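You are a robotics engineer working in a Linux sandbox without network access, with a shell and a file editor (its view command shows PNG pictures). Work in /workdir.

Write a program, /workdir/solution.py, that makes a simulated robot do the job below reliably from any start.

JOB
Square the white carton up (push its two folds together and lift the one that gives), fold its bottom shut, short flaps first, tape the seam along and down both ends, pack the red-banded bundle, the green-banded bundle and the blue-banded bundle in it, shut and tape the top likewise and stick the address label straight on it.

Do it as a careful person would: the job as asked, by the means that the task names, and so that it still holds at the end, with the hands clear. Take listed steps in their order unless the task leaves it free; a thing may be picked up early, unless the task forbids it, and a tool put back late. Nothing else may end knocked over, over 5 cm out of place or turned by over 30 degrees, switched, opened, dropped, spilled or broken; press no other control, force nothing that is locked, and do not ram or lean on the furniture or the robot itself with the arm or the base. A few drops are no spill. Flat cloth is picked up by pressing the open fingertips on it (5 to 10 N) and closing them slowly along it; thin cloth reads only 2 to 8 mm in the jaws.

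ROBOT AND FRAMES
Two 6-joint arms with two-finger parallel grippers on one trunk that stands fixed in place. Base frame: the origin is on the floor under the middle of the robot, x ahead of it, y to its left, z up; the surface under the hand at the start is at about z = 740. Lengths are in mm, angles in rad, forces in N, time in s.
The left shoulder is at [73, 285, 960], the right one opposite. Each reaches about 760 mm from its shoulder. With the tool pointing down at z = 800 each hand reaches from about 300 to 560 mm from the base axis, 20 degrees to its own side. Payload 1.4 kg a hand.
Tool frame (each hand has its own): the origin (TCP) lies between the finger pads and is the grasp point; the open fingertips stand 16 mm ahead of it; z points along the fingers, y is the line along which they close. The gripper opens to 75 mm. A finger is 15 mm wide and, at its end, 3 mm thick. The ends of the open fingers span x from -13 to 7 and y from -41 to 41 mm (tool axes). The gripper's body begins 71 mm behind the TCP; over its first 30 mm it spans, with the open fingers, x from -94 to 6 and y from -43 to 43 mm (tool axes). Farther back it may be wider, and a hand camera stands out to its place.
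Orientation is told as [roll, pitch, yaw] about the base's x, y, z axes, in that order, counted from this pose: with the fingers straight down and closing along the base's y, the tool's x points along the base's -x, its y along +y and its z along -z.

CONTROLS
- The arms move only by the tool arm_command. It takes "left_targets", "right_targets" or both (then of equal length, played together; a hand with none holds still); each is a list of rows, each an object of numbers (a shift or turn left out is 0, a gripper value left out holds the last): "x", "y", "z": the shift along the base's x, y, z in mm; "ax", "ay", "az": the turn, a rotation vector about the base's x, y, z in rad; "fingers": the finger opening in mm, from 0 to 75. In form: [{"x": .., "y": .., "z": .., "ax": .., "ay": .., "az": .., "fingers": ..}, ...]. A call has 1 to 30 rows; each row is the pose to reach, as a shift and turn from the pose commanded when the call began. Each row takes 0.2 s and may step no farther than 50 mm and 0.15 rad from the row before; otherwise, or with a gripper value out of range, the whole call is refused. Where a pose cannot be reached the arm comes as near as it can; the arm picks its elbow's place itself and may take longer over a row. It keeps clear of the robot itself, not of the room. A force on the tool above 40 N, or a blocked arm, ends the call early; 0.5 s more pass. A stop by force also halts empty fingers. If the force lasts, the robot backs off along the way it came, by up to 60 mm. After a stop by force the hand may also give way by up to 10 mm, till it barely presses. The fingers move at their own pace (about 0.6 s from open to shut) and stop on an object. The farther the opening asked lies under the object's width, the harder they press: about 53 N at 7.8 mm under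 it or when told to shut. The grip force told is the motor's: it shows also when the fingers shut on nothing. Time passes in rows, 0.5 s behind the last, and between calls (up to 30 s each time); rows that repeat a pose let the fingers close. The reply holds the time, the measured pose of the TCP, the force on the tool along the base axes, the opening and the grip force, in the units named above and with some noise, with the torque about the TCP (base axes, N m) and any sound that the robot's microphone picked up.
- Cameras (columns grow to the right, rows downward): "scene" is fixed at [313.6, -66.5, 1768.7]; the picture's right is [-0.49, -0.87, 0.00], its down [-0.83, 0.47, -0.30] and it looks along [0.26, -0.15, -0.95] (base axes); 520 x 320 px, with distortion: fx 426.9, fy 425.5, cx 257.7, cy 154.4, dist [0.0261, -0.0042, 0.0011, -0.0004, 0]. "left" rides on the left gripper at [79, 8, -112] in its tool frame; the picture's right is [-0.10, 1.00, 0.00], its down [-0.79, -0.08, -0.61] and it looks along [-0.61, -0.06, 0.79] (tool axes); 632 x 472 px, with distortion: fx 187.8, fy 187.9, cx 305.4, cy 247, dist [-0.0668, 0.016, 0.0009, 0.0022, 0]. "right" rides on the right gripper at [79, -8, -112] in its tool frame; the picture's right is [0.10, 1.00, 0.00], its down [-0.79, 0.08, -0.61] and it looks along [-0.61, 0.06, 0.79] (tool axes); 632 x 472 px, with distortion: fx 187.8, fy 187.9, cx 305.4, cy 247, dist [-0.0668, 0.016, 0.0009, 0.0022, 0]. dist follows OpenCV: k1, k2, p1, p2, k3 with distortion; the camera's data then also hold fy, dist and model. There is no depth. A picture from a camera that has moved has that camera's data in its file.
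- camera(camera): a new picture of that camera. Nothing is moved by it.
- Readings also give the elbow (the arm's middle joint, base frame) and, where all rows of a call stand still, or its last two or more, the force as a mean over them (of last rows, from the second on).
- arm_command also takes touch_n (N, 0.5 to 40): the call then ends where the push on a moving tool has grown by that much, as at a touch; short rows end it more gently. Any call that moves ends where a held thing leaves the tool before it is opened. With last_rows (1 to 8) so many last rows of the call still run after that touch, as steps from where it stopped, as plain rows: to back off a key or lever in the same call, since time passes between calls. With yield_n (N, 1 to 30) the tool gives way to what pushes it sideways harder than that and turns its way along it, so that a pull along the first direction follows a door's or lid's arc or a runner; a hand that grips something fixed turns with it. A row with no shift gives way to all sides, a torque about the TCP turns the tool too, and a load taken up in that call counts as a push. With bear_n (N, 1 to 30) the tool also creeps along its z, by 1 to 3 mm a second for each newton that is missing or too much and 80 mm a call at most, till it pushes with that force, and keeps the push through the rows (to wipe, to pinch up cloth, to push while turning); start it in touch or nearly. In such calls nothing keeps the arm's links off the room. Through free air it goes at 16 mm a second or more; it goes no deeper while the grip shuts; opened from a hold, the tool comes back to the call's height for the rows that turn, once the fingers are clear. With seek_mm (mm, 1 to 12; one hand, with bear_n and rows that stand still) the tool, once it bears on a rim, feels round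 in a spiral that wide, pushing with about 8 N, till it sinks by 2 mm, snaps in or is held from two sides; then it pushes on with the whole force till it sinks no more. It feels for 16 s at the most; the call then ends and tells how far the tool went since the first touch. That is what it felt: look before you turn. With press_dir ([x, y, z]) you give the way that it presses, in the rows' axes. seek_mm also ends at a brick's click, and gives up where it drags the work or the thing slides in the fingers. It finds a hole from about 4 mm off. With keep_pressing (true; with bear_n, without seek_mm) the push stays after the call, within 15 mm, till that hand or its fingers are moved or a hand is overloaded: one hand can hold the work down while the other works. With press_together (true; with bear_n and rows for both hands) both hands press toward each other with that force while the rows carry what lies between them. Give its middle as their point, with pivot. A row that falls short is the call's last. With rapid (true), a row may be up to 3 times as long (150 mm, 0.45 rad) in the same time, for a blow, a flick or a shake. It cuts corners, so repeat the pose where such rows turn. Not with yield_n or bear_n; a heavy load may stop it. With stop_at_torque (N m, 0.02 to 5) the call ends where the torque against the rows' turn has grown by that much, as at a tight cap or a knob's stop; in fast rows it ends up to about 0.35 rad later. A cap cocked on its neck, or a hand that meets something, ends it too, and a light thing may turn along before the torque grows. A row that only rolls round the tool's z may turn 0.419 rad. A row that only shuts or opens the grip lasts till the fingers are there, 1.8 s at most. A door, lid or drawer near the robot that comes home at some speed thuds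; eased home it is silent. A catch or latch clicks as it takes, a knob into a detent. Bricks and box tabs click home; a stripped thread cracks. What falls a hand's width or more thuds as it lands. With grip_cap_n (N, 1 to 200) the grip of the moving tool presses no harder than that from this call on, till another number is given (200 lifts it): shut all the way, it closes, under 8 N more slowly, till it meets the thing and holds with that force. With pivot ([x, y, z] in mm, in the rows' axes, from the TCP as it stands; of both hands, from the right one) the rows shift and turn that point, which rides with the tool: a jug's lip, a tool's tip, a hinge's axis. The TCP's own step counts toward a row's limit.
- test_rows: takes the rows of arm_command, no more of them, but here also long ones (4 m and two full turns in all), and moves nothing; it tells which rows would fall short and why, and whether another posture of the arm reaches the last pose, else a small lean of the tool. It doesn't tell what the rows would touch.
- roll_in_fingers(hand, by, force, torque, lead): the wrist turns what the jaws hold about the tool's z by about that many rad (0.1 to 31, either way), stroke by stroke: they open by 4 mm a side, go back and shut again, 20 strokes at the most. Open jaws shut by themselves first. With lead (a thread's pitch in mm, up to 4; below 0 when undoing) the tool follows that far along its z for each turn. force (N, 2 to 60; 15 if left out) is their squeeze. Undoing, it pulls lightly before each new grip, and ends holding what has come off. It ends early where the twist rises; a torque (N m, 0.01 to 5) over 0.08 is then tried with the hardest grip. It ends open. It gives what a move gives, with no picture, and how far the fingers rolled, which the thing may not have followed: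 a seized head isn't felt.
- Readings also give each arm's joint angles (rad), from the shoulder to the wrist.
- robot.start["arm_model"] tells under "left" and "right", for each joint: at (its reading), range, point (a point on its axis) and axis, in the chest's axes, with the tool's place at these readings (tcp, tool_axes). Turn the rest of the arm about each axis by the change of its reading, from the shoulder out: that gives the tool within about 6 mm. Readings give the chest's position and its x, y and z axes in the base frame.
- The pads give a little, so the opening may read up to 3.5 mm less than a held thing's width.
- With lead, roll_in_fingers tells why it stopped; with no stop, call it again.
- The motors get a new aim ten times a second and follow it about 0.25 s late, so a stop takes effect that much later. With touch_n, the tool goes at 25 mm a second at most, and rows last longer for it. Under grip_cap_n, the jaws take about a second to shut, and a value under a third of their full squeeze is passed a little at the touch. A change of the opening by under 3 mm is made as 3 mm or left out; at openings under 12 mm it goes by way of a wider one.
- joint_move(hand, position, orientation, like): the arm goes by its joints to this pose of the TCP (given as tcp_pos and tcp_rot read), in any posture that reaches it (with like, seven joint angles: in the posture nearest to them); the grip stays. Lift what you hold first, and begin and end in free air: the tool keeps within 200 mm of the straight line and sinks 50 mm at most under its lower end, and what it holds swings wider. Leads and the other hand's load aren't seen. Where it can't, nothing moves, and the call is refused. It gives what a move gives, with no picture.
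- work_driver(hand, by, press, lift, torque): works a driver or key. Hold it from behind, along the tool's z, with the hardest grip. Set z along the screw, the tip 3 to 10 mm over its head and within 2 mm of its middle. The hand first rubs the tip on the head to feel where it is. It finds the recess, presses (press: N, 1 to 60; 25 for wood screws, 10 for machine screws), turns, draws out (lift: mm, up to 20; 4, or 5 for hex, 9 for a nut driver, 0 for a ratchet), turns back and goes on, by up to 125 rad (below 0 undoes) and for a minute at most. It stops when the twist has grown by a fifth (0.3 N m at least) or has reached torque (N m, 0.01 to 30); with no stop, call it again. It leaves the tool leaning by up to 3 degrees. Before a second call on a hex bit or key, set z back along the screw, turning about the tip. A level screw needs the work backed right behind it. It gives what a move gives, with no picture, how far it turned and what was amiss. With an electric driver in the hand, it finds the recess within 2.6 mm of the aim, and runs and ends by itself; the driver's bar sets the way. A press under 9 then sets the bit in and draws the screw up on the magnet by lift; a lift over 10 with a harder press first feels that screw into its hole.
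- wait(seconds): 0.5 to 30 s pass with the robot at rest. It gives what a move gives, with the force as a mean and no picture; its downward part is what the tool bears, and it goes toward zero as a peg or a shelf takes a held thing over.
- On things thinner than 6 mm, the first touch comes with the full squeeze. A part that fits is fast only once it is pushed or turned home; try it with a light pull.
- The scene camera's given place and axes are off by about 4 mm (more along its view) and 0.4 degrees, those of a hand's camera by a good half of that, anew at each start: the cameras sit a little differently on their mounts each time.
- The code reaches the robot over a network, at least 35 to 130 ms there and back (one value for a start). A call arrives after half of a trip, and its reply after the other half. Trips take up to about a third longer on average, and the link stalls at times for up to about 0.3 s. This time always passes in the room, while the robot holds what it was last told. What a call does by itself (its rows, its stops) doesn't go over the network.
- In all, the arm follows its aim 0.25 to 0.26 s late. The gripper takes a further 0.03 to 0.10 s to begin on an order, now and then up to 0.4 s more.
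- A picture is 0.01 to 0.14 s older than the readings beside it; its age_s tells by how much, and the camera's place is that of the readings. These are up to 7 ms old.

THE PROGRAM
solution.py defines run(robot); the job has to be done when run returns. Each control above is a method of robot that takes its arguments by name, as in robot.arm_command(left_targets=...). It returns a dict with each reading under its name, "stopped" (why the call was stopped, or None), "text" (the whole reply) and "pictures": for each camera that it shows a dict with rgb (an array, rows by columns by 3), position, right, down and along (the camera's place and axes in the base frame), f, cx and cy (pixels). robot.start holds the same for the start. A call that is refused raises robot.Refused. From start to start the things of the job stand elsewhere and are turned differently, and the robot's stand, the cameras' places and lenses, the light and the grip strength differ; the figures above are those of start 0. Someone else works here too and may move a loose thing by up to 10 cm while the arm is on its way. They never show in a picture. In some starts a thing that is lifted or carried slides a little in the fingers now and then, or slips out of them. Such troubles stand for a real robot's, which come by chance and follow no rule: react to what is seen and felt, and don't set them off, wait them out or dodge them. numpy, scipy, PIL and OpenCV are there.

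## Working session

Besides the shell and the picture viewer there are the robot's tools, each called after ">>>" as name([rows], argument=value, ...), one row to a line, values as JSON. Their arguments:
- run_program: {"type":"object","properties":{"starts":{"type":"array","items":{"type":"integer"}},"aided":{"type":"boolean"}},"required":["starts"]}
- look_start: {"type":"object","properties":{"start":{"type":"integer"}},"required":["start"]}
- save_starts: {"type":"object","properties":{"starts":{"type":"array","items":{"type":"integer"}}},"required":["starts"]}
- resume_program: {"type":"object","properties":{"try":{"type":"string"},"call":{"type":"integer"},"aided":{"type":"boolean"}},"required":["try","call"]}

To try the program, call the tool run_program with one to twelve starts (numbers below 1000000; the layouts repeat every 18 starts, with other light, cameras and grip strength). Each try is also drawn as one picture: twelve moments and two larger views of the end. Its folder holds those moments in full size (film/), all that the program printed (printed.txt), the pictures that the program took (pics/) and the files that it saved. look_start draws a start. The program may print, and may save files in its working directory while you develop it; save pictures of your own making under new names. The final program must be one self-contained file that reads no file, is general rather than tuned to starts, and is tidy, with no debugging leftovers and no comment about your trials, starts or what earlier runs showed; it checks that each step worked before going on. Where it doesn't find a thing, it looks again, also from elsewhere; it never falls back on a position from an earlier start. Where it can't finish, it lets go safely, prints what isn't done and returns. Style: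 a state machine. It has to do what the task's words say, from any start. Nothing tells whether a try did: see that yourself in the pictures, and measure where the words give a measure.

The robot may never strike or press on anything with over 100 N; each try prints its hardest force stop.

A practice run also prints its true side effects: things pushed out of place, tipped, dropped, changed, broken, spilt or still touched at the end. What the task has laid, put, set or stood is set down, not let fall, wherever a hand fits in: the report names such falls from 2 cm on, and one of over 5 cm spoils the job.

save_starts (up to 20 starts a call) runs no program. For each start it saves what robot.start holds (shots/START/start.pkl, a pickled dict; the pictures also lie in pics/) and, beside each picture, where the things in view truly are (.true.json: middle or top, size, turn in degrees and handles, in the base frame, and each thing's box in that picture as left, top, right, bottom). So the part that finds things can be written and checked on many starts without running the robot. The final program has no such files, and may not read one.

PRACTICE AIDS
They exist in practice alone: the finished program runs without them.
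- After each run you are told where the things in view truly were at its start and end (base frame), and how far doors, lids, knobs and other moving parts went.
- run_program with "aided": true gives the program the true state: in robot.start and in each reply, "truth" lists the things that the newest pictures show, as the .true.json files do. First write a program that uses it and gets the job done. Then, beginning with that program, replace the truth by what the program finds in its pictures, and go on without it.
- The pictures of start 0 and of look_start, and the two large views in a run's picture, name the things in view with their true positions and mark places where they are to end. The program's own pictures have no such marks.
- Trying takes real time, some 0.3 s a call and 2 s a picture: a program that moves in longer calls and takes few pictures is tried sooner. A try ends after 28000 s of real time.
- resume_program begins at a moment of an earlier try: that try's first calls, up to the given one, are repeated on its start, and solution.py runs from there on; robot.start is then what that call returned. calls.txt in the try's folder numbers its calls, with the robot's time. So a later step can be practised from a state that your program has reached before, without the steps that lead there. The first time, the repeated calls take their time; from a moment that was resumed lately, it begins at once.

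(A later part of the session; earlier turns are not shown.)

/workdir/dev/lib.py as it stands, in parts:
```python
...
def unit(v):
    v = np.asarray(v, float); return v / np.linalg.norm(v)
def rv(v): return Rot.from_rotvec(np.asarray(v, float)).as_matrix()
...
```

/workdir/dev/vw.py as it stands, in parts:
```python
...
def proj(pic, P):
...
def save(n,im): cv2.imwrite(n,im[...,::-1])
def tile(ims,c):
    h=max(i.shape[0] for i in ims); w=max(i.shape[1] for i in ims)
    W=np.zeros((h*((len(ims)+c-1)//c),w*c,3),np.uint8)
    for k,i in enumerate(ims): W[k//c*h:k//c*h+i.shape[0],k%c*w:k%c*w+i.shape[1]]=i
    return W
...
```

```bash
cd /workdir; ls; ls dev runs; cat dev/lib.py; cat dev/bot.py; cat mk.sh pr.sh show.py
```

```text
__pycache__
dev
kin0.py
mk.sh
pics
pr.sh
runs
shots
show.py
solution.py
start0
v
dev:
bot.py
e1.py
e2.py
e3.py
e4.py
e5.py
e6.py
lib.py
maps.py
vw.py

runs:
002_start1
003_start9
004_start14
005_start7
006_start7
007_start1
008_start17
009_start1
010_start1
011_start1
011_start11
011_start25
011_start7
import math, pickle, time
import numpy as np
import cv2
from scipy.spatial.transform import Rotation as Rot
np.set_printoptions(precision=2, suppress=True, linewidth=200)
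R0 = np.diag([-1.0, 1.0, -1.0])
Z = np.array([0, 0, 1.0])
def unit(v):
    v = np.asarray(v, float); return v / np.linalg.norm(v)
def rv(v): return Rot.from_rotvec(np.asarray(v, float)).as_matrix()
def logm(R): return Rot.from_matrix(R).as_rotvec()
def rz(a): return rv([0, 0, a])
def rpy2R(r): return Rot.from_euler('xyz', r).as_matrix() @ R0
def R2rpy(R): return Rot.from_matrix(R @ R0).as_euler('xyz')
def frame(z, x=None, y=None):
    z = unit(z)
    if x is not None:
        x = unit(np.asarray(x, float) - z * np.dot(x, z)); y = np.cross(z, x)
    else:
        y = unit(np.asarray(y, float) - z * np.dot(y, z)); x = np.cross(y, z)
    return np.column_stack([x, y, z])
LO = np.array([-2.583, -1.536, 0.035, -1.536, 0.035, -2.059])
HI = np.array([3.019, 2.059, 3.054, 1.536, 3.107, 2.059])
CHEST = np.array([0, 0, 960.0])
def model(h):
    s = 1 if h == 'left' else -1
    P = np.array([[60, 300*s, -40.9], [80, 300*s, 0], [80, 300*s, 264], [20, 300*s, 509], [-19.5, 300*s, 583], [20, 264.7*s, 583]]) + CHEST
    A = np.array([[0, 0, -s], [0, 1, 0], [0, 1, 0], [0, 1, 0], [-s, 0, 0], [0, 1, 0]], float)
    return P, A, np.array([64, 133.7*s, 583]) + CHEST, np.array([[1, 0, 0], [0, 0, -s], [0, s, 0]], float)
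MODEL = {h: model(h) for h in ('left', 'right')}
def axrot(a, t):
    K = np.array([[0, -a[2], a[1]], [a[2], 0, -a[0]], [-a[1], a[0], 0]])
    return np.eye(3) + math.sin(t) * K + (1 - math.cos(t)) * K @ K
def fk(h, q, full=False):
    P, A, t, T = MODEL[h]
    R = np.eye(3); o = np.zeros(3); ps = []; as_ = []
    for i in range(6):
        p = R @ P[i] + o; a = R @ A[i]; ps.append(p); as_.append(a)
        R = R @ axrot(A[i], q[i]); o = p - R @ P[i]
    p = R @ t + o
    if full: return p, R @ T, np.array(ps), np.array(as_)
    return p, R @ T
def jac(h, q):
    p, R, ps, as_ = fk(h, q, True)
    return np.vstack([np.cross(as_, p - ps).T, as_.T])
def ik_all(h, p, R):
    """closed form; returns list of (margin, q)"""
    s = 1 if h == 'left' else -1
    w = np.asarray(p) - R @ np.array([44.0, 0, 166.3])   # where axes 5 and 6 cross
    d = w - (np.array([60, 300*s, 0]) + CHEST)
    out = []
    for flip in (0, 1):
        th = math.atan2(d[1], d[0]) + flip * math.pi
        th = (th + math.pi) % (2*math.pi) - math.pi
        Rb = rz(th).T @ R; db = rz(th).T @ d
        z = Rb[:, 2]
        q4 = math.acos(np.clip(-s * z[1], -1, 1))
        phi = math.atan2(z[0], z[2])
        Rw = axrot([0, 1, 0], phi) @ axrot([-s, 0, 0], q4)
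        M = Rw.T @ Rb @ MODEL[h][3].T
        q5 = math.atan2(M[0, 2], M[0, 0])
        r = db[0] - 20 - 74 * math.sin(phi); zz = db[2] - 74 * math.cos(phi)
        L1, L2 = 264.0, math.hypot(245, 60); off = math.atan2(60, 245)
        c = (r*r + zz*zz - L1*L1 - L2*L2) / (2*L1*L2)
        if abs(c) > 1: 
            out.append((1 - abs(c) - 0.2, None)); continue
        e = math.acos(c)
        q1 = math.atan2(r, zz) - math.atan2(L2*math.sin(e), L1 + L2*math.cos(e))
        q2 = e + off
        q3 = (phi - q1 - q2 + math.pi) % (2*math.pi) - math.pi
        q = np.array([-s * th, q1, q2, q3, q4, q5])
        m = min((q - LO).min(), (HI - q).min(), e - 0.2)
        out.append((m, q))
    return out
def ik(h, p, R):
    return max(ik_all(h, p, R), key=lambda t: t[0])
def q6(r, h):
    a = r[h + '_joint angles']; return np.array([a[0], a[1], a[3], a[4], a[5], a[6]])
def q7(q): return [float(x) for x in (q[0], q[1], 0, q[2], q[3], q[4], q[5])]
CAM_P = {'left': np.array([79, 8, -112.0]), 'right': np.array([79, -8, -112.0])}
CAM_A = {'left': unit([-0.61, -0.06, 0.79]), 'right': unit([-0.61, 0.06, 0.79])}
def rots(a, t):
    """rotation matrices about the unit axis a for an array of angles"""
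    K = np.array([[0, -a[2], a[1]], [a[2], 0, -a[0]], [-a[1], a[0], 0]], float)
    t = np.asarray(t, float)[..., None, None]
    return np.eye(3) + np.sin(t) * K + (1 - np.cos(t)) * (K @ K)
def ikv(h, p, R):
    s = 1 if h == 'left' else -1
    d = p - R @ np.array([44.0, 0, 166.3]) - (np.array([60, 300*s, 0]) + CHEST)
    th = np.arctan2(d[..., 1], d[..., 0])
    Rb = rots([0, 0, 1], -th) @ R
    z = Rb[..., 2]
    q4 = np.arccos(np.clip(-s * z[..., 1], -1, 1))
    phi = np.arctan2(z[..., 0], z[..., 2])
    M = rots([-s, 0, 0], -q4) @ rots([0, 1, 0], -phi) @ Rb @ MODEL[h][3].T
    q5 = np.arctan2(M[..., 0, 2], M[..., 0, 0])
    r = np.hypot(d[..., 0], d[..., 1]) - 20 - 74 * np.sin(phi); zz = d[..., 2] - 74 * np.cos(phi)
    L1, L2 = 264.0, math.hypot(245, 60); off = math.atan2(60, 245)
    c = (r*r + zz*zz - L1*L1 - L2*L2) / (2*L1*L2)
    e = np.arccos(np.clip(c, -1, 1))
    q1 = np.arctan2(r, zz) - np.arctan2(L2*np.sin(e), L1 + L2*np.cos(e))
    q2 = e + off
    q3 = (phi - q1 - q2 + math.pi) % (2*math.pi) - math.pi
    q = np.stack([-s * th, q1, q2, q3, q4, q5], -1)
    m = np.minimum(np.minimum((q - LO).min(-1), (HI - q).min(-1)), e - 0.2 - 3 * np.maximum(c - 1, 0))
    return m, q
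def hand_points(o):
    pts = []
    for sg in (1, -1):
        for z, x0, x1, th in ((16, -8, 6, 3), (-10, -28, 7, 8), (-35, -50, 8, 20), (-56, -94, 9, 28), (-71, -94, 9, 28)):
            for x in np.linspace(x0, x1, 2 if z > -20 else 4):
                pts += [[x, sg * o / 2, z], [x, sg * (o / 2 + th), z]]
    for x in (-94, -44, 6):
        for y in (-43, 0, 43): pts += [[x, y, -75], [x, y, -95]]
    for z in (-125, -160, -195):
        pts += [[-44 + 32 * math.cos(a), 32 * math.sin(a), z] for a in np.arange(8) * math.pi / 4]
    pts += [[84 + x, y, -118 + z] for x in (-17, 17) for y in (-22, 22) for z in (-15, 15)] + [[x, 0, -122] for x in (10, 40)]
    return np.array(pts, float)
def box_dist(P, c, R, half):
    d = np.abs((P - c) @ R) - half
    return np.linalg.norm(np.maximum(d, 0), axis=-1) + np.minimum(d.max(-1), 0)
GRID = Rot.random(60000, random_state=1).as_matrix()
class Bot:
    def __init__(s, robot):
        s.robot = robot; s.r = robot.start; s.n = 0; s.log = []
        s.cmd = {h: s.pose(h) for h in ('left', 'right')}
        s.grip = {h: 75.0 for h in ('left', 'right')}
        s.truth = {}
        s.take(robot.start)
    def take(s, r):
        s.r = {**s.r, **r}
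        tr = r.get('truth')
        if tr:
            for t in (tr['things'] if isinstance(tr, dict) else tr): s.truth[t['name']] = t
    def pose(s, h):
        return np.array(s.r[h + '_tcp_pos'], float), rpy2R(s.r[h + '_tcp_rot'])
    def force(s, h): return np.array(s.r[h + '_contact_force'], float)
    def q(s, h): return q6(s.r, h)
    def rows(s, paths, fingers=None, **kw):
        """paths: hand -> list of (p, R[, fingers])"""
        n = max(len(v) for v in paths.values())
        for a in range(0, n, 30):
            args = {}
            for h, P in paths.items():
                P = (P + [P[-1]] * (n - len(P)))[a:a+30]
                p0, Rc = s.cmd[h]; rows = []
                for e in P:
                    d = e[0] - p0; w = logm(e[1] @ Rc.T)
                    row = dict(x=d[0], y=d[1], z=d[2], ax=w[0], ay=w[1], az=w[2])
                    if len(e) > 2 and e[2] is not None: row['fingers'] = e[2]
                    rows.append({k: float(v) for k, v in row.items()})
                args[h + '_targets'] = rows
            r = s.robot.arm_command(**args, **kw); s.take(r); s.n += 1
            for h, P in paths.items():
                e = (P + [P[-1]] * (n - len(P)))[a:a+30][-1]
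                s.cmd[h] = (e[0].copy(), e[1].copy())
            s.log.append(dict(cmd={h: s.cmd[h] for h in s.cmd}, r={k: v for k, v in r.items() if k != 'pictures'}, moved=list(paths)))
            pickle.dump(s.log, open('log.pkl', 'wb'))
            if r['stopped']:
                print('STOP', r['stopped'])
                for h in paths: s.cmd[h] = s.pose(h)
                return r
        return r
    def line(s, a, b, step=40, turn=0.12, f=None):
        w = logm(b[1] @ a[1].T)
        n = max(1, math.ceil(max(np.linalg.norm(b[0] - a[0]) / step, np.linalg.norm(w) / turn)))
        return [(a[0] + (b[0] - a[0]) * k / n, rv(w * k / n) @ a[1], f) for k in range(1, n + 1)]
    def jline(s, h, a, b, step=40, turn=0.12, f=None):
        qa = ik(h, *a)[1]; m, qb = ik(h, *b)
        if m < 0: raise RuntimeError(f'unreachable {h} {b[0]} {m} {qb}')
        n = 1
        while True:
            P = [fk(h, qa + (qb - qa) * k / n) for k in range(n + 1)]
            if all(np.linalg.norm(u[0] - v[0]) < step and np.linalg.norm(logm(u[1] @ v[1].T)) < turn for u, v in zip(P, P[1:])): break
            n += 1
        return [(p, R, f) for p, R in P[1:]]
    def go(s, h, p, R=None, f=None, step=40, turn=0.12, joint=False, **kw):
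        R = s.cmd[h][1] if R is None else R
        b = (np.array(p, float), R)
        P = s.jline(h, s.cmd[h], b, step, turn, f) if joint else s.line(s.cmd[h], b, step, turn, f)
        r = s.rows({h: P}, **kw)
        s.show(h)
        return r
    def push(s, h, p, R, F, at=(0, 0, 16), f=None, **kw):
        pc, Rc = loaded(h, p, R, F, at)
        r = s.rows({h: s.line(s.cmd[h], (pc, Rc), kw.pop('step', 20), 0.1, f)}, **kw)
        pm, Rm = s.pose(h)
        print(f"[{s.n}] t={s.r['t']} {h} p={pm} off={pm - p} roff={np.degrees(logm(Rm @ R.T))} F={s.force(h)} want={-np.asarray(F)} o={s.r[h+'_opening']}")
        return r
    def show(s, h):
        p, R = s.pose(h)
        print(f"[{s.n}] t={s.r['t']} {h} p={p} err={p - s.cmd[h][0]} rerr={np.degrees(logm(R @ s.cmd[h][1].T))} F={s.force(h)} M={s.r[h+'_moment']} o={s.r[h+'_opening']} g={s.r[h+'_grasp_force']}")
    def snap(s, cam, name=None):
        r = s.robot.camera(camera=cam); s.take(r); s.n += 1
        pic = r['pictures'][cam]
        if name:
            cv2.imwrite(name + '.png', pic['rgb'][..., ::-1])
            pickle.dump(dict(pic=pic, truth=r.get('truth'), r={k: v for k, v in s.r.items() if k not in ('pictures', 'truth')}), open(name + '.pkl', 'wb'))
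        return pic
def look_pose(h, cam, target, near=None):
    """a reachable tool pose whose camera stands at cam and looks at target"""
    a = unit(np.asarray(target, float) - cam); best = None
    C = frame(CAM_A[h], x=[1, 0, 0])
    for k in np.arange(0, 6.28, 0.1):
        R = frame(a, x=[math.cos(k), math.sin(k), 0.3*math.sin(3*k)]) @ C.T if False else rv(a * k) @ frame(a, x=[0.1, 0.2, 1]) @ C.T
        p = cam - R @ CAM_P[h]
        m, q = ik(h, p, R)
        if q is None: continue
        sc = min(m, 0.2) + (0.0 if near is None else -0.05 * np.linalg.norm(logm(R @ near.T)))
        if p[2] < 800: sc -= 1
        if best is None or sc > best[0]: best = (sc, p, R, m)
    return best
def view_pose(h, cam, target, near=None, zmin=790, off=0.45):
    """tool pose whose camera stands at cam and sees target in the free part of the picture"""
    a = unit(np.asarray(target, float) - cam); best = None
    C = frame([-math.sin(0.66 - off), 0, math.cos(0.66 - off)], x=[1, 0, 0])
    for k in np.arange(0, 6.28, 0.1):
        R = rv(a * k) @ frame(a, x=[0.1, 0.2, 1]) @ C.T
        p = cam - R @ CAM_P[h]
        m, q = ik(h, p, R)
        if q is None: continue
        sc = min(m, 0.15) + (0.0 if near is None else -0.02 * np.linalg.norm(logm(R @ near.T)))
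        pts = p + np.array([[0,41,16],[0,-41,16],[-94,43,-71],[-94,-43,-71],[100,0,-112]]) @ R.T
        if pts[:, 2].min() < zmin: sc -= 1
        if best is None or sc > best[0]: best = (sc, p, R, m)
    return best
def tr(b, keys=('carton',), full=False):
    T = b.r.get('truth') or []
    out = []
    for t in T:
        n = t['name']
        if not any(k in n for k in keys) or 'leaflet' in n: continue
        s = ''.join(w[0] for w in n.replace('white carton', '').split()).upper() or 'C'
        if n.startswith('white carton ') and 'flap' in n: s = n.split()[2][0].upper() + n.split()[3][0]
        if full: out.append('\n      ' + str({k: v for k, v in t.items() if k not in ('box', 'shut_open', 'moves')}))
        elif 'now' in t: out.append(f"{s}={t['now']:.0f}" + (f"@{[int(x) for x in t['pivot']]}" if 'wall' in n else ''))
        else: out.append(f"{s}:{[int(x) for x in t.get('centre', t.get('top'))]} yaw {t.get('yaw')} tilt {t.get('tilt')}")
    print('    TRUTH', ' '.join(sorted(out)))

KP = np.array([80, 80, 80, 10, 10, 10.0])
def loaded(h, p, R, F, at=(0, 0, 16), M=(0, 0, 0)):
    m, q = ik(h, p, R)
    W = np.r_[F, np.cross(R @ np.asarray(at, float), F) + M]
    return fk(h, q + jac(h, q).T @ W / 1000 / KP)
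SHELF = (np.array([10, 0, 875.0]), np.eye(3), np.array([130, 385, 30.0]))
def cam_dirs(h, p, R, target):
    d = (target - p)[..., None, :] @ R
    return d[..., 0, :] - CAM_P[h]
#!/bin/bash
cd /workdir/dev; cat lib.py bot.py "$@" > ../solution.py; python3 -m py_compile ../solution.py
#!/bin/bash
# print the output of the newest run(s)
d=$(ls -d /workdir/runs/* | tail -${2:-1} | head -1); echo $d; cut -c1-${1:-200} $d/printed.txt
import sys,glob,os; sys.path.insert(0,'/workdir/dev')
from vw import *
# usage: show.py run|- names... [-c x0,y0,x1,y1] [-s scale] [-n cols]
a=sys.argv[1:]; opt={'-c':None,'-s':'1','-n':'2','-o':'a'}
for k in opt:
    if k in a: i=a.index(k); opt[k]=a[i+1]; del a[i:i+2]
d=sorted(glob.glob('/workdir/runs/*'))[-1] if a[0]=='-' else sorted(glob.glob(f'/workdir/runs/{a[0]}*'))[-1]
ims=[]
for n in a[1:]:
  fs=sorted(glob.glob(f'{d}/{n}.png')) or sorted(glob.glob(f'{d}/pics/{n}*.png'))
  for f in fs:
    im=cv2.imread(f)[...,::-1]
    hand=im.shape[:2]==(472,632)
    if opt['-c']: x0,y0,x1,y1=map(int,opt['-c'].split(',')); im=im[y0:y1,x0:x1]
    if hand: im=im[::-1,::-1]
    s=float(opt['-s']); im=cv2.resize(im,None,fx=s,fy=s,interpolation=cv2.INTER_CUBIC if s>1 else cv2.INTER_AREA).copy()
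    cv2.putText(im,os.path.basename(f)[:-4],(3,14),0,0.5,(255,255,0),1)
    ims.append(im)
save(f'/workdir/v/{opt["-o"]}.png',tile(ims,int(opt['-n'])))
```

View /workdir/start0/pics/000_scene.png

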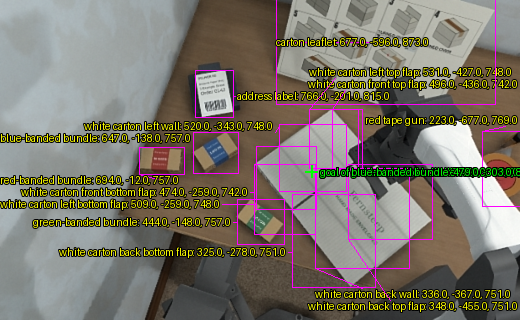

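```bash
cd /workdir; cat dev/e4.py dev/e5.py dev/vw.py; python3 - <<'E'
import json,glob
for f in sorted(glob.glob('shots/1/pics/*scene*.true.json')):
    T=json.load(open(f))
    for t in (T['things'] if isinstance(T,dict) else T):
        print({k:v for k,v in t.items() if k!='box'})
E
```

```text
def run(robot):
    b = Bot(robot)
    lw=b.truth['white carton left wall']; bw=b.truth['white carton back wall']
    u=unit((np.array(lw['pivot'])-bw['pivot'])*[1,1,0]); w=np.cross(u,Z)
    RF=np.array(bw['pivot'])*[1,1,0]+Z*740; LF=RF+u*370
    print(u,w,RF,LF)
    RR=frame(-Z*math.cos(.3)+u*math.sin(.3),y=u)
    RL=frame(-Z*0.7-u*0.55+w*0.3,x=-w)
    print(ik('right',RF-u*20+Z*20,RR),ik('left',LF+u*20+Z*20,RL))
    tipR=RR@[0,0,16]; tipL=RL@[0,0,16]
    b.go('right',RF-u*20+Z*90-tipR,RR,f=0,joint=True)
    b.go('left',LF+u*20+Z*120-tipL,RL,f=0,joint=True)
    b.snap('right','a0'); b.snap('left','a1')
    for z in (30,15,5,0,-5,-10,-15,-5):
        b.go('right',RF-u*20+Z*z-tipR)
    for z in (30,15,5,0,-5,-10,-5):
        b.go('left',LF+u*20+Z*z-tipL)
    b.snap('right','a2'); b.snap('left','a3')
    b.go('left',LF+u*2-Z*2-tipL); tr(b)
    for d in (-5,5,15,20):
        b.go('right',RF+u*d-Z*2-tipR); tr(b)
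    b.snap('right','a4'); b.snap('left','a5')
    for th in (5,10,20,30,45,60,75,90):
        a=math.radians(th)
        b.go('right',RF+u*(20+150-150*math.cos(a))+Z*(150*math.sin(a)-2)-tipR,step=10); 
        if th in (20,60,90): b.snap('right',f'r{th}');b.snap('left',f'l{th}'); b.snap('scene',f's{th}')
        tr(b)
    b.go('right',b.cmd['right'][0]-u*60,step=10); tr(b)
    b.go('right',b.cmd['right'][0]-u*40+Z*80,step=20); tr(b)
    b.snap('right','a6'); tr(b,full=True)
def run(robot):
    b = Bot(robot)
    lw=b.truth['white carton left wall']; bw=b.truth['white carton back wall']
    u=unit((np.array(lw['pivot'])-bw['pivot'])*[1,1,0]); w=np.cross(u,Z)
    RF=np.array(bw['pivot'])*[1,1,0]+Z*740; LF=RF+u*370
    t=0.5
    RR=frame(-Z*math.cos(t)+u*math.sin(t),y=u)
    RL=frame(-Z*0.76-u*0.49+w*0.3,x=-w)
    tipR=RR@[0,0,16]; tipL=RL@[0,0,16]
    b.go('left',LF+u*10+Z*70-tipL,RL,f=0,joint=True)
    b.go('left',LF+u*10+Z*20-tipL)
    b.go('left',LF+u*10+Z*2-tipL)
    b.go('right',RF-u*25+Z*90-tipR,RR,f=0,joint=True)
    b.go('right',RF-u*25+Z*20-tipR)
    b.go('right',RF-u*25+Z*0-tipR)
    b.push('right',RF-u*5+Z*3-tipR,RR,u*2); b.push('left',LF+u*5+Z*6-tipL,RL,-u*2); tr(b)
    for F in (8,16,22):
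        b.push('left',LF+u*5+Z*6-tipL,RL,-u*F);b.push('right',RF-u*5+Z*3-tipR,RR,u*F);  tr(b)
    for z in (8,13,18,25,35,50):
        b.push('right',RF-u*5+Z*z-tipR,RR,u*22);  tr(b)
        if b.truth['white carton back wall']['now']<170: break
    b.snap('right','r');b.snap('left','l')
import pickle, numpy as np, cv2
def proj(pic, P):
    P=np.asarray(P,float)-pic['position']
    x=P@pic['right']; y=P@pic['down']; z=P@pic['along']
    z=np.where(z>1,z,1e-3)
    u=x/z; v=y/z; r2=u*u+v*v
    k1,k2,p1,p2,k3=pic['dist']
    g=1+k1*r2+k2*r2*r2
    uu=u*g+2*p1*u*v+p2*(r2+2*u*u); vv=v*g+p1*(r2+2*v*v)+2*p2*u*v
    return np.stack([pic['f']*uu+pic['cx'],pic['fy']*vv+pic['cy']],-1)
def rect(pic, o, u, v, w, h, s):
    a,b=np.meshgrid((np.arange(int(w*s))/s-w/2),(np.arange(int(h*s))/s-h/2))
    P=np.asarray(o)+a[...,None]*np.asarray(u)+b[...,None]*np.asarray(v)
    m=proj(pic,P).astype(np.float32)
    return cv2.remap(pic['rgb'],m[...,0],m[...,1],cv2.INTER_CUBIC)
def save(n,im): cv2.imwrite(n,im[...,::-1])
def tile(ims,c):
    h=max(i.shape[0] for i in ims); w=max(i.shape[1] for i in ims)
    W=np.zeros((h*((len(ims)+c-1)//c),w*c,3),np.uint8)
    for k,i in enumerate(ims): W[k//c*h:k//c*h+i.shape[0],k%c*w:k%c*w+i.shape[1]]=i
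    return W
def grid(im,w,h,s,st=20):
    im=im.copy()
    for a in range(-int(w/2)//st*st,int(w/2)+1,st):
        x=int((a+w/2)*s); 
        if 0<=x<im.shape[1]:
            im[::4,x]=(0,255,255); cv2.putText(im,str(a),(x+1,10),0,0.35,(255,255,0),1)
    for a in range(-int(h/2)//st*st,int(h/2)+1,st):
        y=int((-a+h/2)*s); 
        if 0<=y<im.shape[0]:
            im[y,::4]=(0,255,255); cv2.putText(im,str(a),(1,y-1),0,0.35,(255,255,0),1)
    return im
{'name': 'red-banded bundle', 'centre': [689.0, 39.0, 757.0], 'size': [98.0, 55.0, 34.0], 'yaw': 144.0, 'tilt': 0, 'foot_top_z': [740.0, 774.0]}
{'name': 'white carton inside', 'top': [359.0, -190.0, 818.0], 'size': [208.0, 138.0], 'yaw': -107.0}
{'name': 'green-banded bundle', 'centre': [497.0, -15.0, 757.0], 'size': [98.0, 55.0, 34.0], 'yaw': 33.0, 'tilt': 0, 'foot_top_z': [740.0, 774.0]}
{'name': 'blue-banded bundle', 'centre': [592.0, -75.0, 757.0], 'size': [98.0, 55.0, 34.0], 'yaw': -135.0, 'tilt': 0, 'foot_top_z': [740.0, 774.0]}
{'name': 'address label', 'centre': [763.0, -82.0, 815.0], 'size': [76.0, 114.0, 0.0], 'yaw': -155.0, 'tilt': 0, 'foot_top_z': [814.0, 816.0]}
{'name': 'white carton left bottom flap', 'centre': [331.0, -145.0, 748.0], 'handles': [[296.0, -159.0, 749.0]], 'moves': 'turns', 'axis': [-0.29, -0.96, 0.03], 'pivot': [368.0, -156.0, 748.0], 'now': 0.0, 'shut_open': [90.0, 0.0]}
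{'name': 'white carton front bottom flap', 'centre': [317.0, -177.0, 742.0], 'handles': [[299.0, -134.0, 742.0]], 'moves': 'turns', 'axis': [0.29, 0.96, 0.0], 'pivot': [354.0, -188.0, 742.0], 'now': 0.0, 'shut_open': [90.0, 0.0]}
{'name': 'white carton left wall', 'centre': [412.0, -169.0, 748.0], 'moves': 'turns', 'axis': [-0.96, 0.29, 0.0], 'pivot': [391.0, -241.0, 749.0], 'now': 2.0, 'shut_open': [90.0, 0.0]}
{'name': 'white carton back bottom flap', 'centre': [274.0, -321.0, 751.0], 'handles': [[235.0, -346.0, 751.0]], 'moves': 'turns', 'axis': [-0.29, -0.96, 0.0], 'pivot': [311.0, -332.0, 751.0], 'now': 0.0, 'shut_open': [90.0, 0.0]}
{'name': 'white carton back wall', 'centre': [359.0, -346.0, 751.0], 'moves': 'turns', 'axis': [-0.96, 0.29, 0.0], 'pivot': [328.0, -452.0, 749.0], 'now': 178.0, 'shut_open': [90.0, 0.0]}
{'name': 'white carton left top flap', 'centre': [494.0, -193.0, 748.0], 'handles': [[522.0, -202.0, 748.0]], 'moves': 'turns', 'axis': [0.29, 0.96, -0.03], 'pivot': [457.0, -182.0, 748.0], 'now': 0.0, 'shut_open': [90.0, 0.0]}
{'name': 'white carton front top flap', 'centre': [487.0, -228.0, 742.0], 'handles': [[516.0, -237.0, 742.0]], 'moves': 'turns', 'axis': [-0.29, -0.96, 0.0], 'pivot': [451.0, -217.0, 742.0], 'now': 0.0, 'shut_open': [90.0, 0.0]}
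{'name': 'white carton back top flap', 'centre': [444.0, -372.0, 751.0], 'handles': [[473.0, -380.0, 751.0]], 'moves': 'turns', 'axis': [0.29, 0.96, 0.0], 'pivot': [408.0, -361.0, 751.0], 'now': 0.0, 'shut_open': [90.0, 0.0]}
{'name': 'red tape gun', 'centre': [199.0, -571.0, 769.0], 'size': [307.0, 125.0, 58.0], 'yaw': -15.0, 'tilt': 0, 'foot_top_z': [740.0, 798.0], 'handles': [[104.0, -564.0, 769.0]]}
{'name': 'carton leaflet', 'centre': [647.0, -493.0, 873.0], 'size': [420.0, 193.0, 265.0], 'yaw': -129.0, 'tilt': 0, 'foot_top_z': [740.0, 1005.0]}
```

```bash
cd /workdir; cat dev/e6.py; python3 show.py 011_start1 right00 right03 right07 right11 right15 right18 -s 0.7 -n 3; ls runs/011_start1 | head -60 | tr '\n' ' '
```

```text
def run(robot):
    b = Bot(robot)
    lw=b.truth['white carton left wall']; bw=b.truth['white carton back wall']
    u=unit((np.array(lw['pivot'])-bw['pivot'])*[1,1,0]); w=np.cross(u,Z)
    C=np.array(bw['pivot'])*[1,1,0]+Z*745+u*185
    rng=np.random.default_rng(1)
    b.snap('scene','scene'); b.snap('left','left99'); b.snap('right','right99')
    park={'left':([230,300,1000],R0),'right':([200,-560,1030],rz(-1.0)@R0)}
    HP=hand_points(75)
    for h,o in (('right','left'),('left','right')):
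        b.go(o,*park[o],joint=True)
        G=GRID[GRID[:,2,2]<-0.2]
        for k in range(20):
            while True:
                p=C+rng.uniform([-150,-150,90],[150,300 if h=='left' else 150,300],(len(G),3))
                m,q=ikv(h,p,G)
                d=cam_dirs(h,p,G,C); d/=np.linalg.norm(d,axis=1)[:,None]
                ok=(m>0.1)&(d@unit([-0.1,0,1])>0.93)&(np.abs(q-b.q(h)).max(1)<1.5)
                i=np.nonzero(ok)[0]; P=p[i,None]+HP@G[i].transpose(0,2,1)
                ok2=(P[...,2].min(1)>830)&(P[...,0].min(1)>200)&((P@[.707,-.707,0]).max(1)<(C@[.707,-.707,0])+200)&(P[...,1].max(1)<250)
                if ok2.any(): j=rng.choice(i[ok2]); break
            try: b.go(h,p[j],G[j],joint=True,step=48,turn=0.145)
            except Exception as e: print(e); continue
            b.snap(h,f'{h}{k:02d}')
        b.go(h,*park[h],joint=True)
calls.txt film film.png left99.pkl left99.png log.pkl pics printed.txt right00.pkl right00.png right01.pkl right01.png right02.pkl right02.png right03.pkl right03.png right04.pkl right04.png right05.pkl right05.png right06.pkl right06.png right07.pkl right07.png right08.pkl right08.png right09.pkl right09.png right10.pkl right10.png right11.pkl right11.png right12.pkl right12.png right13.pkl right13.png right14.pkl right14.png right15.pkl right15.png right16.pkl right16.png right17.pkl right17.png right18.pkl right18.png right19.pkl right19.png right99.pkl right99.png scene.pkl scene.png solution.py 
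```

View /workdir/v/a.png

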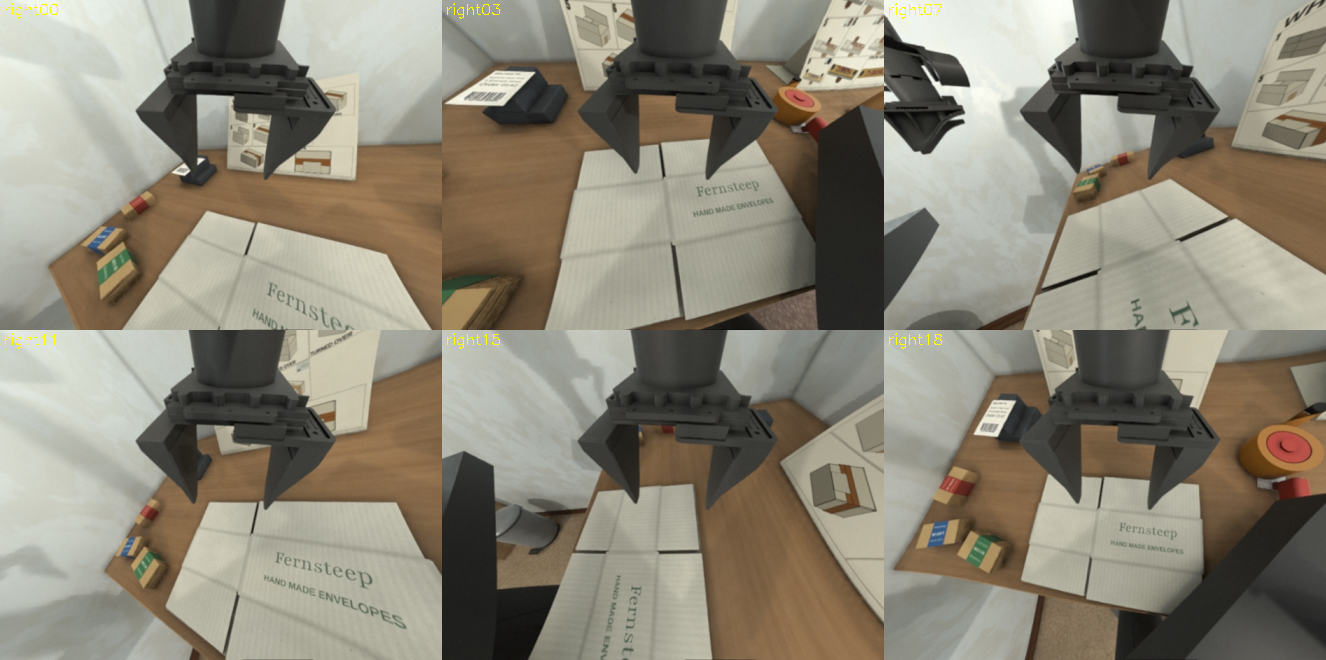

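```bash
cd /workdir; ls runs/009_start1/*.png runs/010_start1/*.png; python3 show.py 009 a0 a1 a2 a3 a4 a5 -c 156,40,456,260 -s 1.6 -n 3
```

```text
runs/009_start1/a2.png
runs/009_start1/a3.png
runs/009_start1/film.png
runs/009_start1/l24.png
runs/009_start1/l8.png
runs/009_start1/r24.png
runs/009_start1/r8.png
runs/010_start1/film.png
runs/010_start1/l.png
runs/010_start1/r.png
```

View /workdir/v/a.png

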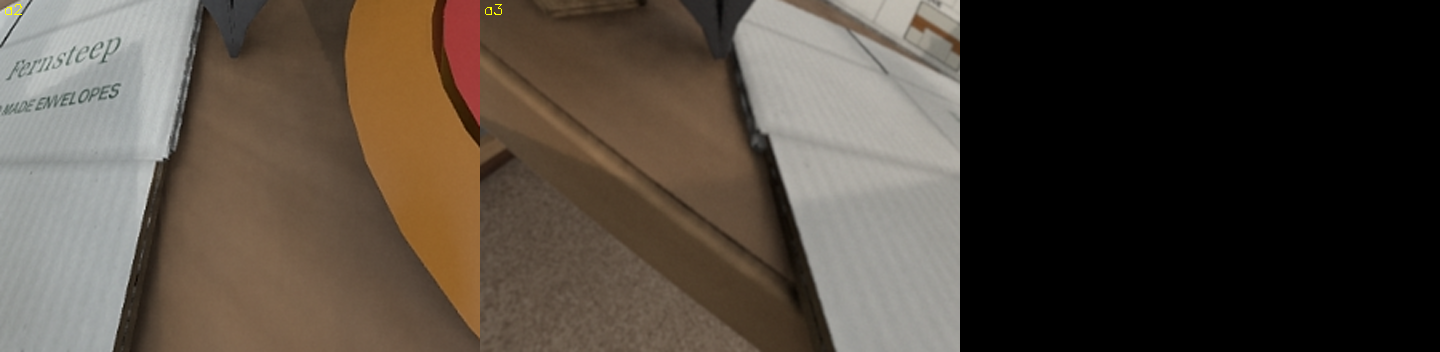

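```bash
mkdir -p /workdir/an; cd /workdir; cat > an/cal1.py <<'E'
import sys,glob,pickle; sys.path.insert(0,'dev')
from lib import *; from vw import *
from scipy.optimize import least_squares
from scipy.ndimage import map_coordinates
def edges(T=126.5,g=3.0,H=50.5):
    zs=lambda s: 746.3+5.2*min(s,150)/150
    E=[]
    for sg in (1,-1):
        for s0,s1 in ((g,150-g),(150+g,370-g)):
            E.append(((s0,sg*T,zs(s0)),(s1,sg*T,zs(s1)),(0,sg,0)))
            E.append(((s0,sg*H,zs(s0)),(s0,sg*T,zs(s0)),(-1,0,0)))
            E.append(((s1,sg*H,zs(s1)),(s1,sg*T,zs(s1)),(1,0,0)))
    P=[];N=[];D=[];K=[]
    for k,(a,b,n) in enumerate(E):
        a=np.array(a);b=np.array(b);L=np.linalg.norm(b-a)
        for t in np.linspace(6,L-6,int((L)/5)):
            P.append(a+(b-a)*t/L);N.append(n);D.append((b-a)/L);K.append(k)
    return np.array(P),np.array(N,float),np.array(D),np.array(K)
def moved(pic,x):
    R=np.column_stack([pic['right'],pic['down'],pic['along']]); U,_,V=np.linalg.svd(R); R=U@V@rv(x[3:6])
    return {**pic,'position':np.array(pic['position'])+x[:3],'right':R[:,0],'down':R[:,1],'along':R[:,2]}
def samp(im,p): return map_coordinates(im,[p[...,1],p[...,0]],order=1,mode='nearest')
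out={}
for d in sorted(glob.glob('runs/011_*')):
    S=[pickle.load(open(f,'rb')) for f in sorted(glob.glob(d+'/right[01]*.pkl'))]
    T={}
    for s in S:
        for t in s['truth']: T[t['name']]=t
    lw=T['white carton left wall']; bw=T['white carton back wall']
    u=unit((np.array(lw['pivot'])-bw['pivot'])*[1,1,0]); w=np.cross(u,Z)
    O=(np.array(bw['pivot'])-370*u)*[1,1,0]; B=np.column_stack([u,w,Z])
    P,N,D,K=edges(); PW=P@B.T+O; NW=N@B.T; DW=D@B.T
    st=np.array([s['pic']['rgb'] for s in S]).astype(float)
    mask=(np.percentile(st.max(-1),85,axis=0)<95).astype(np.uint8); mask=cv2.dilate(mask,np.ones((9,9),np.uint8))
    ims=[];res=[]
    for s in S:
        pic=s['pic']; im=pic['rgb'].astype(np.float32); b=im[...,2]; bs=cv2.GaussianBlur(b,(0,0),2.0); b1=cv2.GaussianBlur(b,(0,0),0.6)
        def geo(x):
            c=moved(pic,x); p=proj(c,PW); t=proj(c,PW+DW)-p; t/=np.linalg.norm(t,axis=1)[:,None]+1e-9
            n=np.c_[-t[:,1],t[:,0]]; n*=np.sign(((proj(c,PW+NW)-p)*n).sum(1))[:,None]
            ok=(p>4).all(1)&(p<[627,467]).all(1)&((PW-c['position'])@c['along']>20)
            ok&=samp(mask,p)==0
            return p,n,ok
        best=(-1e9,None)
        for a in np.arange(-.12,.121,.02):
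            for e in np.arange(-.12,.121,.02):
                for r in (-.06,-.03,0,.03,.06):
                    x=np.array([0,0,0,a,e,r]); p,n,ok=geo(x)
                    sc=np.clip(samp(bs,p-3*n)-samp(bs,p+3*n),-20,60)[ok].sum()
                    if sc>best[0]: best=(sc,x)
        x=best[1]
        for rad in (8,5,3,2,2):
            p,n,ok=geo(x); ts=np.arange(-rad,rad+.01,.25)
            q=p[:,None]+ts[None,:,None]*n[:,None]; g=samp(b1,q-.75*n[:,None])-samp(b1,q+.75*n[:,None])
            j=g.argmax(1); gm=g.max(1); ok&=(gm>18)&(j>0)&(j<len(ts)-1)
            wt=np.clip(g-0.7*gm[:,None],0,None); tt=(wt*ts).sum(1)/(wt.sum(1)+1e-9)
            m=p+tt[:,None]*n
            f=lambda x: np.r_[((proj(moved(pic,x),PW[ok])-m[ok])*n[ok]).sum(1),x[:3]/40,x[3:]/.3]
            o=least_squares(f,x,loss='cauchy',f_scale=max(.4,rad/5),x_scale=[1,1,1,.005,.005,.005]); x=o.x
        print(d[-7:],ok.sum(),len(set(K[ok])),'%.2f'%np.median(np.abs(o.fun)),x[:3],np.degrees(x[3:]))
        res.append(dict(pic={k:v for k,v in pic.items() if k!='rgb'},r=s['r'],x=x,idx=np.nonzero(ok)[0],m=m[ok],n=n[ok]))
        v=pic['rgb'].copy()
        for a in proj(moved(pic,x),PW[ok]): cv2.circle(v,(int(round(a[0])),int(round(a[1]))),1,(255,0,0),-1)
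        ims.append(cv2.resize(v[:300][::-1,::-1],None,fx=.5,fy=.5,interpolation=cv2.INTER_AREA))
    save('v/c_'+d[-7:]+'.png',tile(ims,4)); out[d]=dict(O=O,B=B,res=res)
pickle.dump(out,open('an/cal1.pkl','wb'))
E
time python3 an/cal1.py | awk 'NR%2==1'
```

```text
_start1 38 5 0.48 [-0.46 74.67 -0.15] [ -0.4   -8.22 -17.1 ]
_start1 0 0 0.00 [0. 0. 0.] [ 0.  0. -0.]
_start1 12 3 0.04 [0.48 0.17 3.44] [-1.4  -9.6  -2.29]
_start1 0 0 0.00 [ 0. -0. -0.] [0. 0. 0.]
_start1 21 5 0.45 [-20.46   4.24 -12.93] [ 5.1  -3.53  3.97]
_start1 42 6 0.09 [ -12.16   -2.94 -143.44] [-19.11   0.4   -9.68]
_start1 1 1 0.00 [0. 0. 0.] [0. 0. 0.]
_start1 14 2 0.05 [-3.27  0.99  3.81] [ 2.03 -7.04 -1.68]
_start1 19 7 0.30 [ 147.07 -218.88 -184.76] [ -5.36 -22.42 -17.44]
_start1 32 10 0.57 [ 32.45 -28.59  39.58] [9.87 7.4  3.43]
start11 0 0 0.00 [ 0. -0.  0.] [0. 0. 0.]
start11 0 0 0.00 [0. 0. 0.] [ 0.  0. -0.]
start11 0 0 0.00 [0. 0. 0.] [ 0.  0. -0.]
start11 0 0 0.00 [0. 0. 0.] [ 0.  0. -0.]
start11 0 0 0.00 [-0.  0. -0.] [-0.  0. -0.]
start11 27 4 0.07 [82.11  2.2  -2.47] [  6.3  -10.72  -6.5 ]
start11 0 0 0.00 [0. 0. 0.] [ 0.  0. -0.]
start11 0 0 0.00 [0. 0. 0.] [-0. -0. -0.]
start11 0 0 0.00 [-0. -0.  0.] [ 0.  0. -0.]
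start11 21 3 0.58 [  0.8  -53.42   3.01] [ 1.31 -4.67  9.62]
start25 13 3 0.14 [ 4.23 -0.47  2.09] [ 2.31 -0.45  6.87]
start25 11 1 0.06 [ 0.1  -0.12 -0.09] [-0.22 -1.46  1.61]
start25 0 0 0.00 [ 0. -0.  0.] [-0.  0. -0.]
start25 0 0 0.00 [0. 0. 0.] [ 0.  0. -0.]
start25 0 0 0.00 [0. 0. 0.] [-0.  0.  0.]
start25 20 2 0.18 [-0.36 -2.11  1.85] [-1.62 -7.28  5.97]
start25 0 0 0.00 [0. 0. 0.] [ 0.  0. -0.]
start25 0 0 0.00 [ 0. -0.  0.] [-0. -0.  0.]
start25 0 0 0.00 [ 0. -0. -0.] [-0. -0. -0.]
start25 2 1 0.04 [-0.33  0.64  0.78] [ 0.71 -0.67  2.83]
_start7 30 3 0.27 [ 1.57 -5.14 10.61] [-0.67 -9.87  4.85]
_start7 0 0 0.00 [ 0.  0. -0.] [0. 0. 0.]
_start7 0 0 0.00 [ 0. -0.  0.] [ 0. -0.  0.]
_start7 0 0 0.00 [0. 0. 0.] [ 0.  0. -0.]
_start7 0 0 0.00 [ 0. -0.  0.] [-0.  0. -0.]
_start7 2 1 0.06 [-0.72  0.53  0.4 ] [ 0.3  -1.71  3.89]
_start7 0 0 0.00 [0. 0. 0.] [ 0.  0. -0.]
_start7 0 0 0.00 [0. 0. 0.] [0. 0. 0.]
_start7 0 0 0.00 [0. 0. 0.] [ 0. -0. -0.]
_start7 1 1 0.00 [-0.01  0.01  0.02] [-0.02 -0.01  0.02]
real	0m17.236s
user	0m16.848s
sys	0m0.532s
```

```bash
cd /workdir; python3 - <<'E'
import sys,glob,pickle; sys.path.insert(0,'dev')
from lib import *; from vw import *
S=[pickle.load(open(f,'rb')) for f in sorted(glob.glob('runs/011_start1/right[01]*.pkl'))]
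st=np.array([s['pic']['rgb'] for s in S])
m=np.percentile(st.max(-1),85,axis=0).astype(np.uint8)
print({k:v for k,v in S[0]['pic'].items() if k!='rgb'})
T={}
for s in S:
    for t in s['truth']: T[t['name']]=t
print(T['white carton left wall'],T['white carton back wall'])
save('v/a.png',tile([np.dstack([m]*3),cv2.imread('v/c__start1.png')[:472,:,::-1]],2))
E
```

```text
{'position': array([ 313.7, -325.5, 1059.9]), 'right': array([0.76, 0.64, 0.06]), 'down': array([ 0.51, -0.66,  0.55]), 'along': array([ 0.39, -0.38, -0.84]), 'f': 187.8, 'cx': 305.4, 'cy': 247.0, 'fy': 187.9, 'dist': array([-0.07,  0.02,  0.  ,  0.  ,  0.  ]), 'model': 'radial', 'age_s': 0.041}
{'name': 'white carton left wall', 'centre': [412.0, -169.0, 748.0], 'moves': 'turns', 'axis': [-0.96, 0.29, 0.0], 'pivot': [391.0, -241.0, 749.0], 'now': 2.0, 'shut_open': [90.0, 0.0]} {'name': 'white carton back wall', 'centre': [359.0, -346.0, 751.0], 'moves': 'turns', 'axis': [-0.96, 0.29, 0.0], 'pivot': [328.0, -452.0, 749.0], 'now': 178.0, 'shut_open': [90.0, 0.0]}
```

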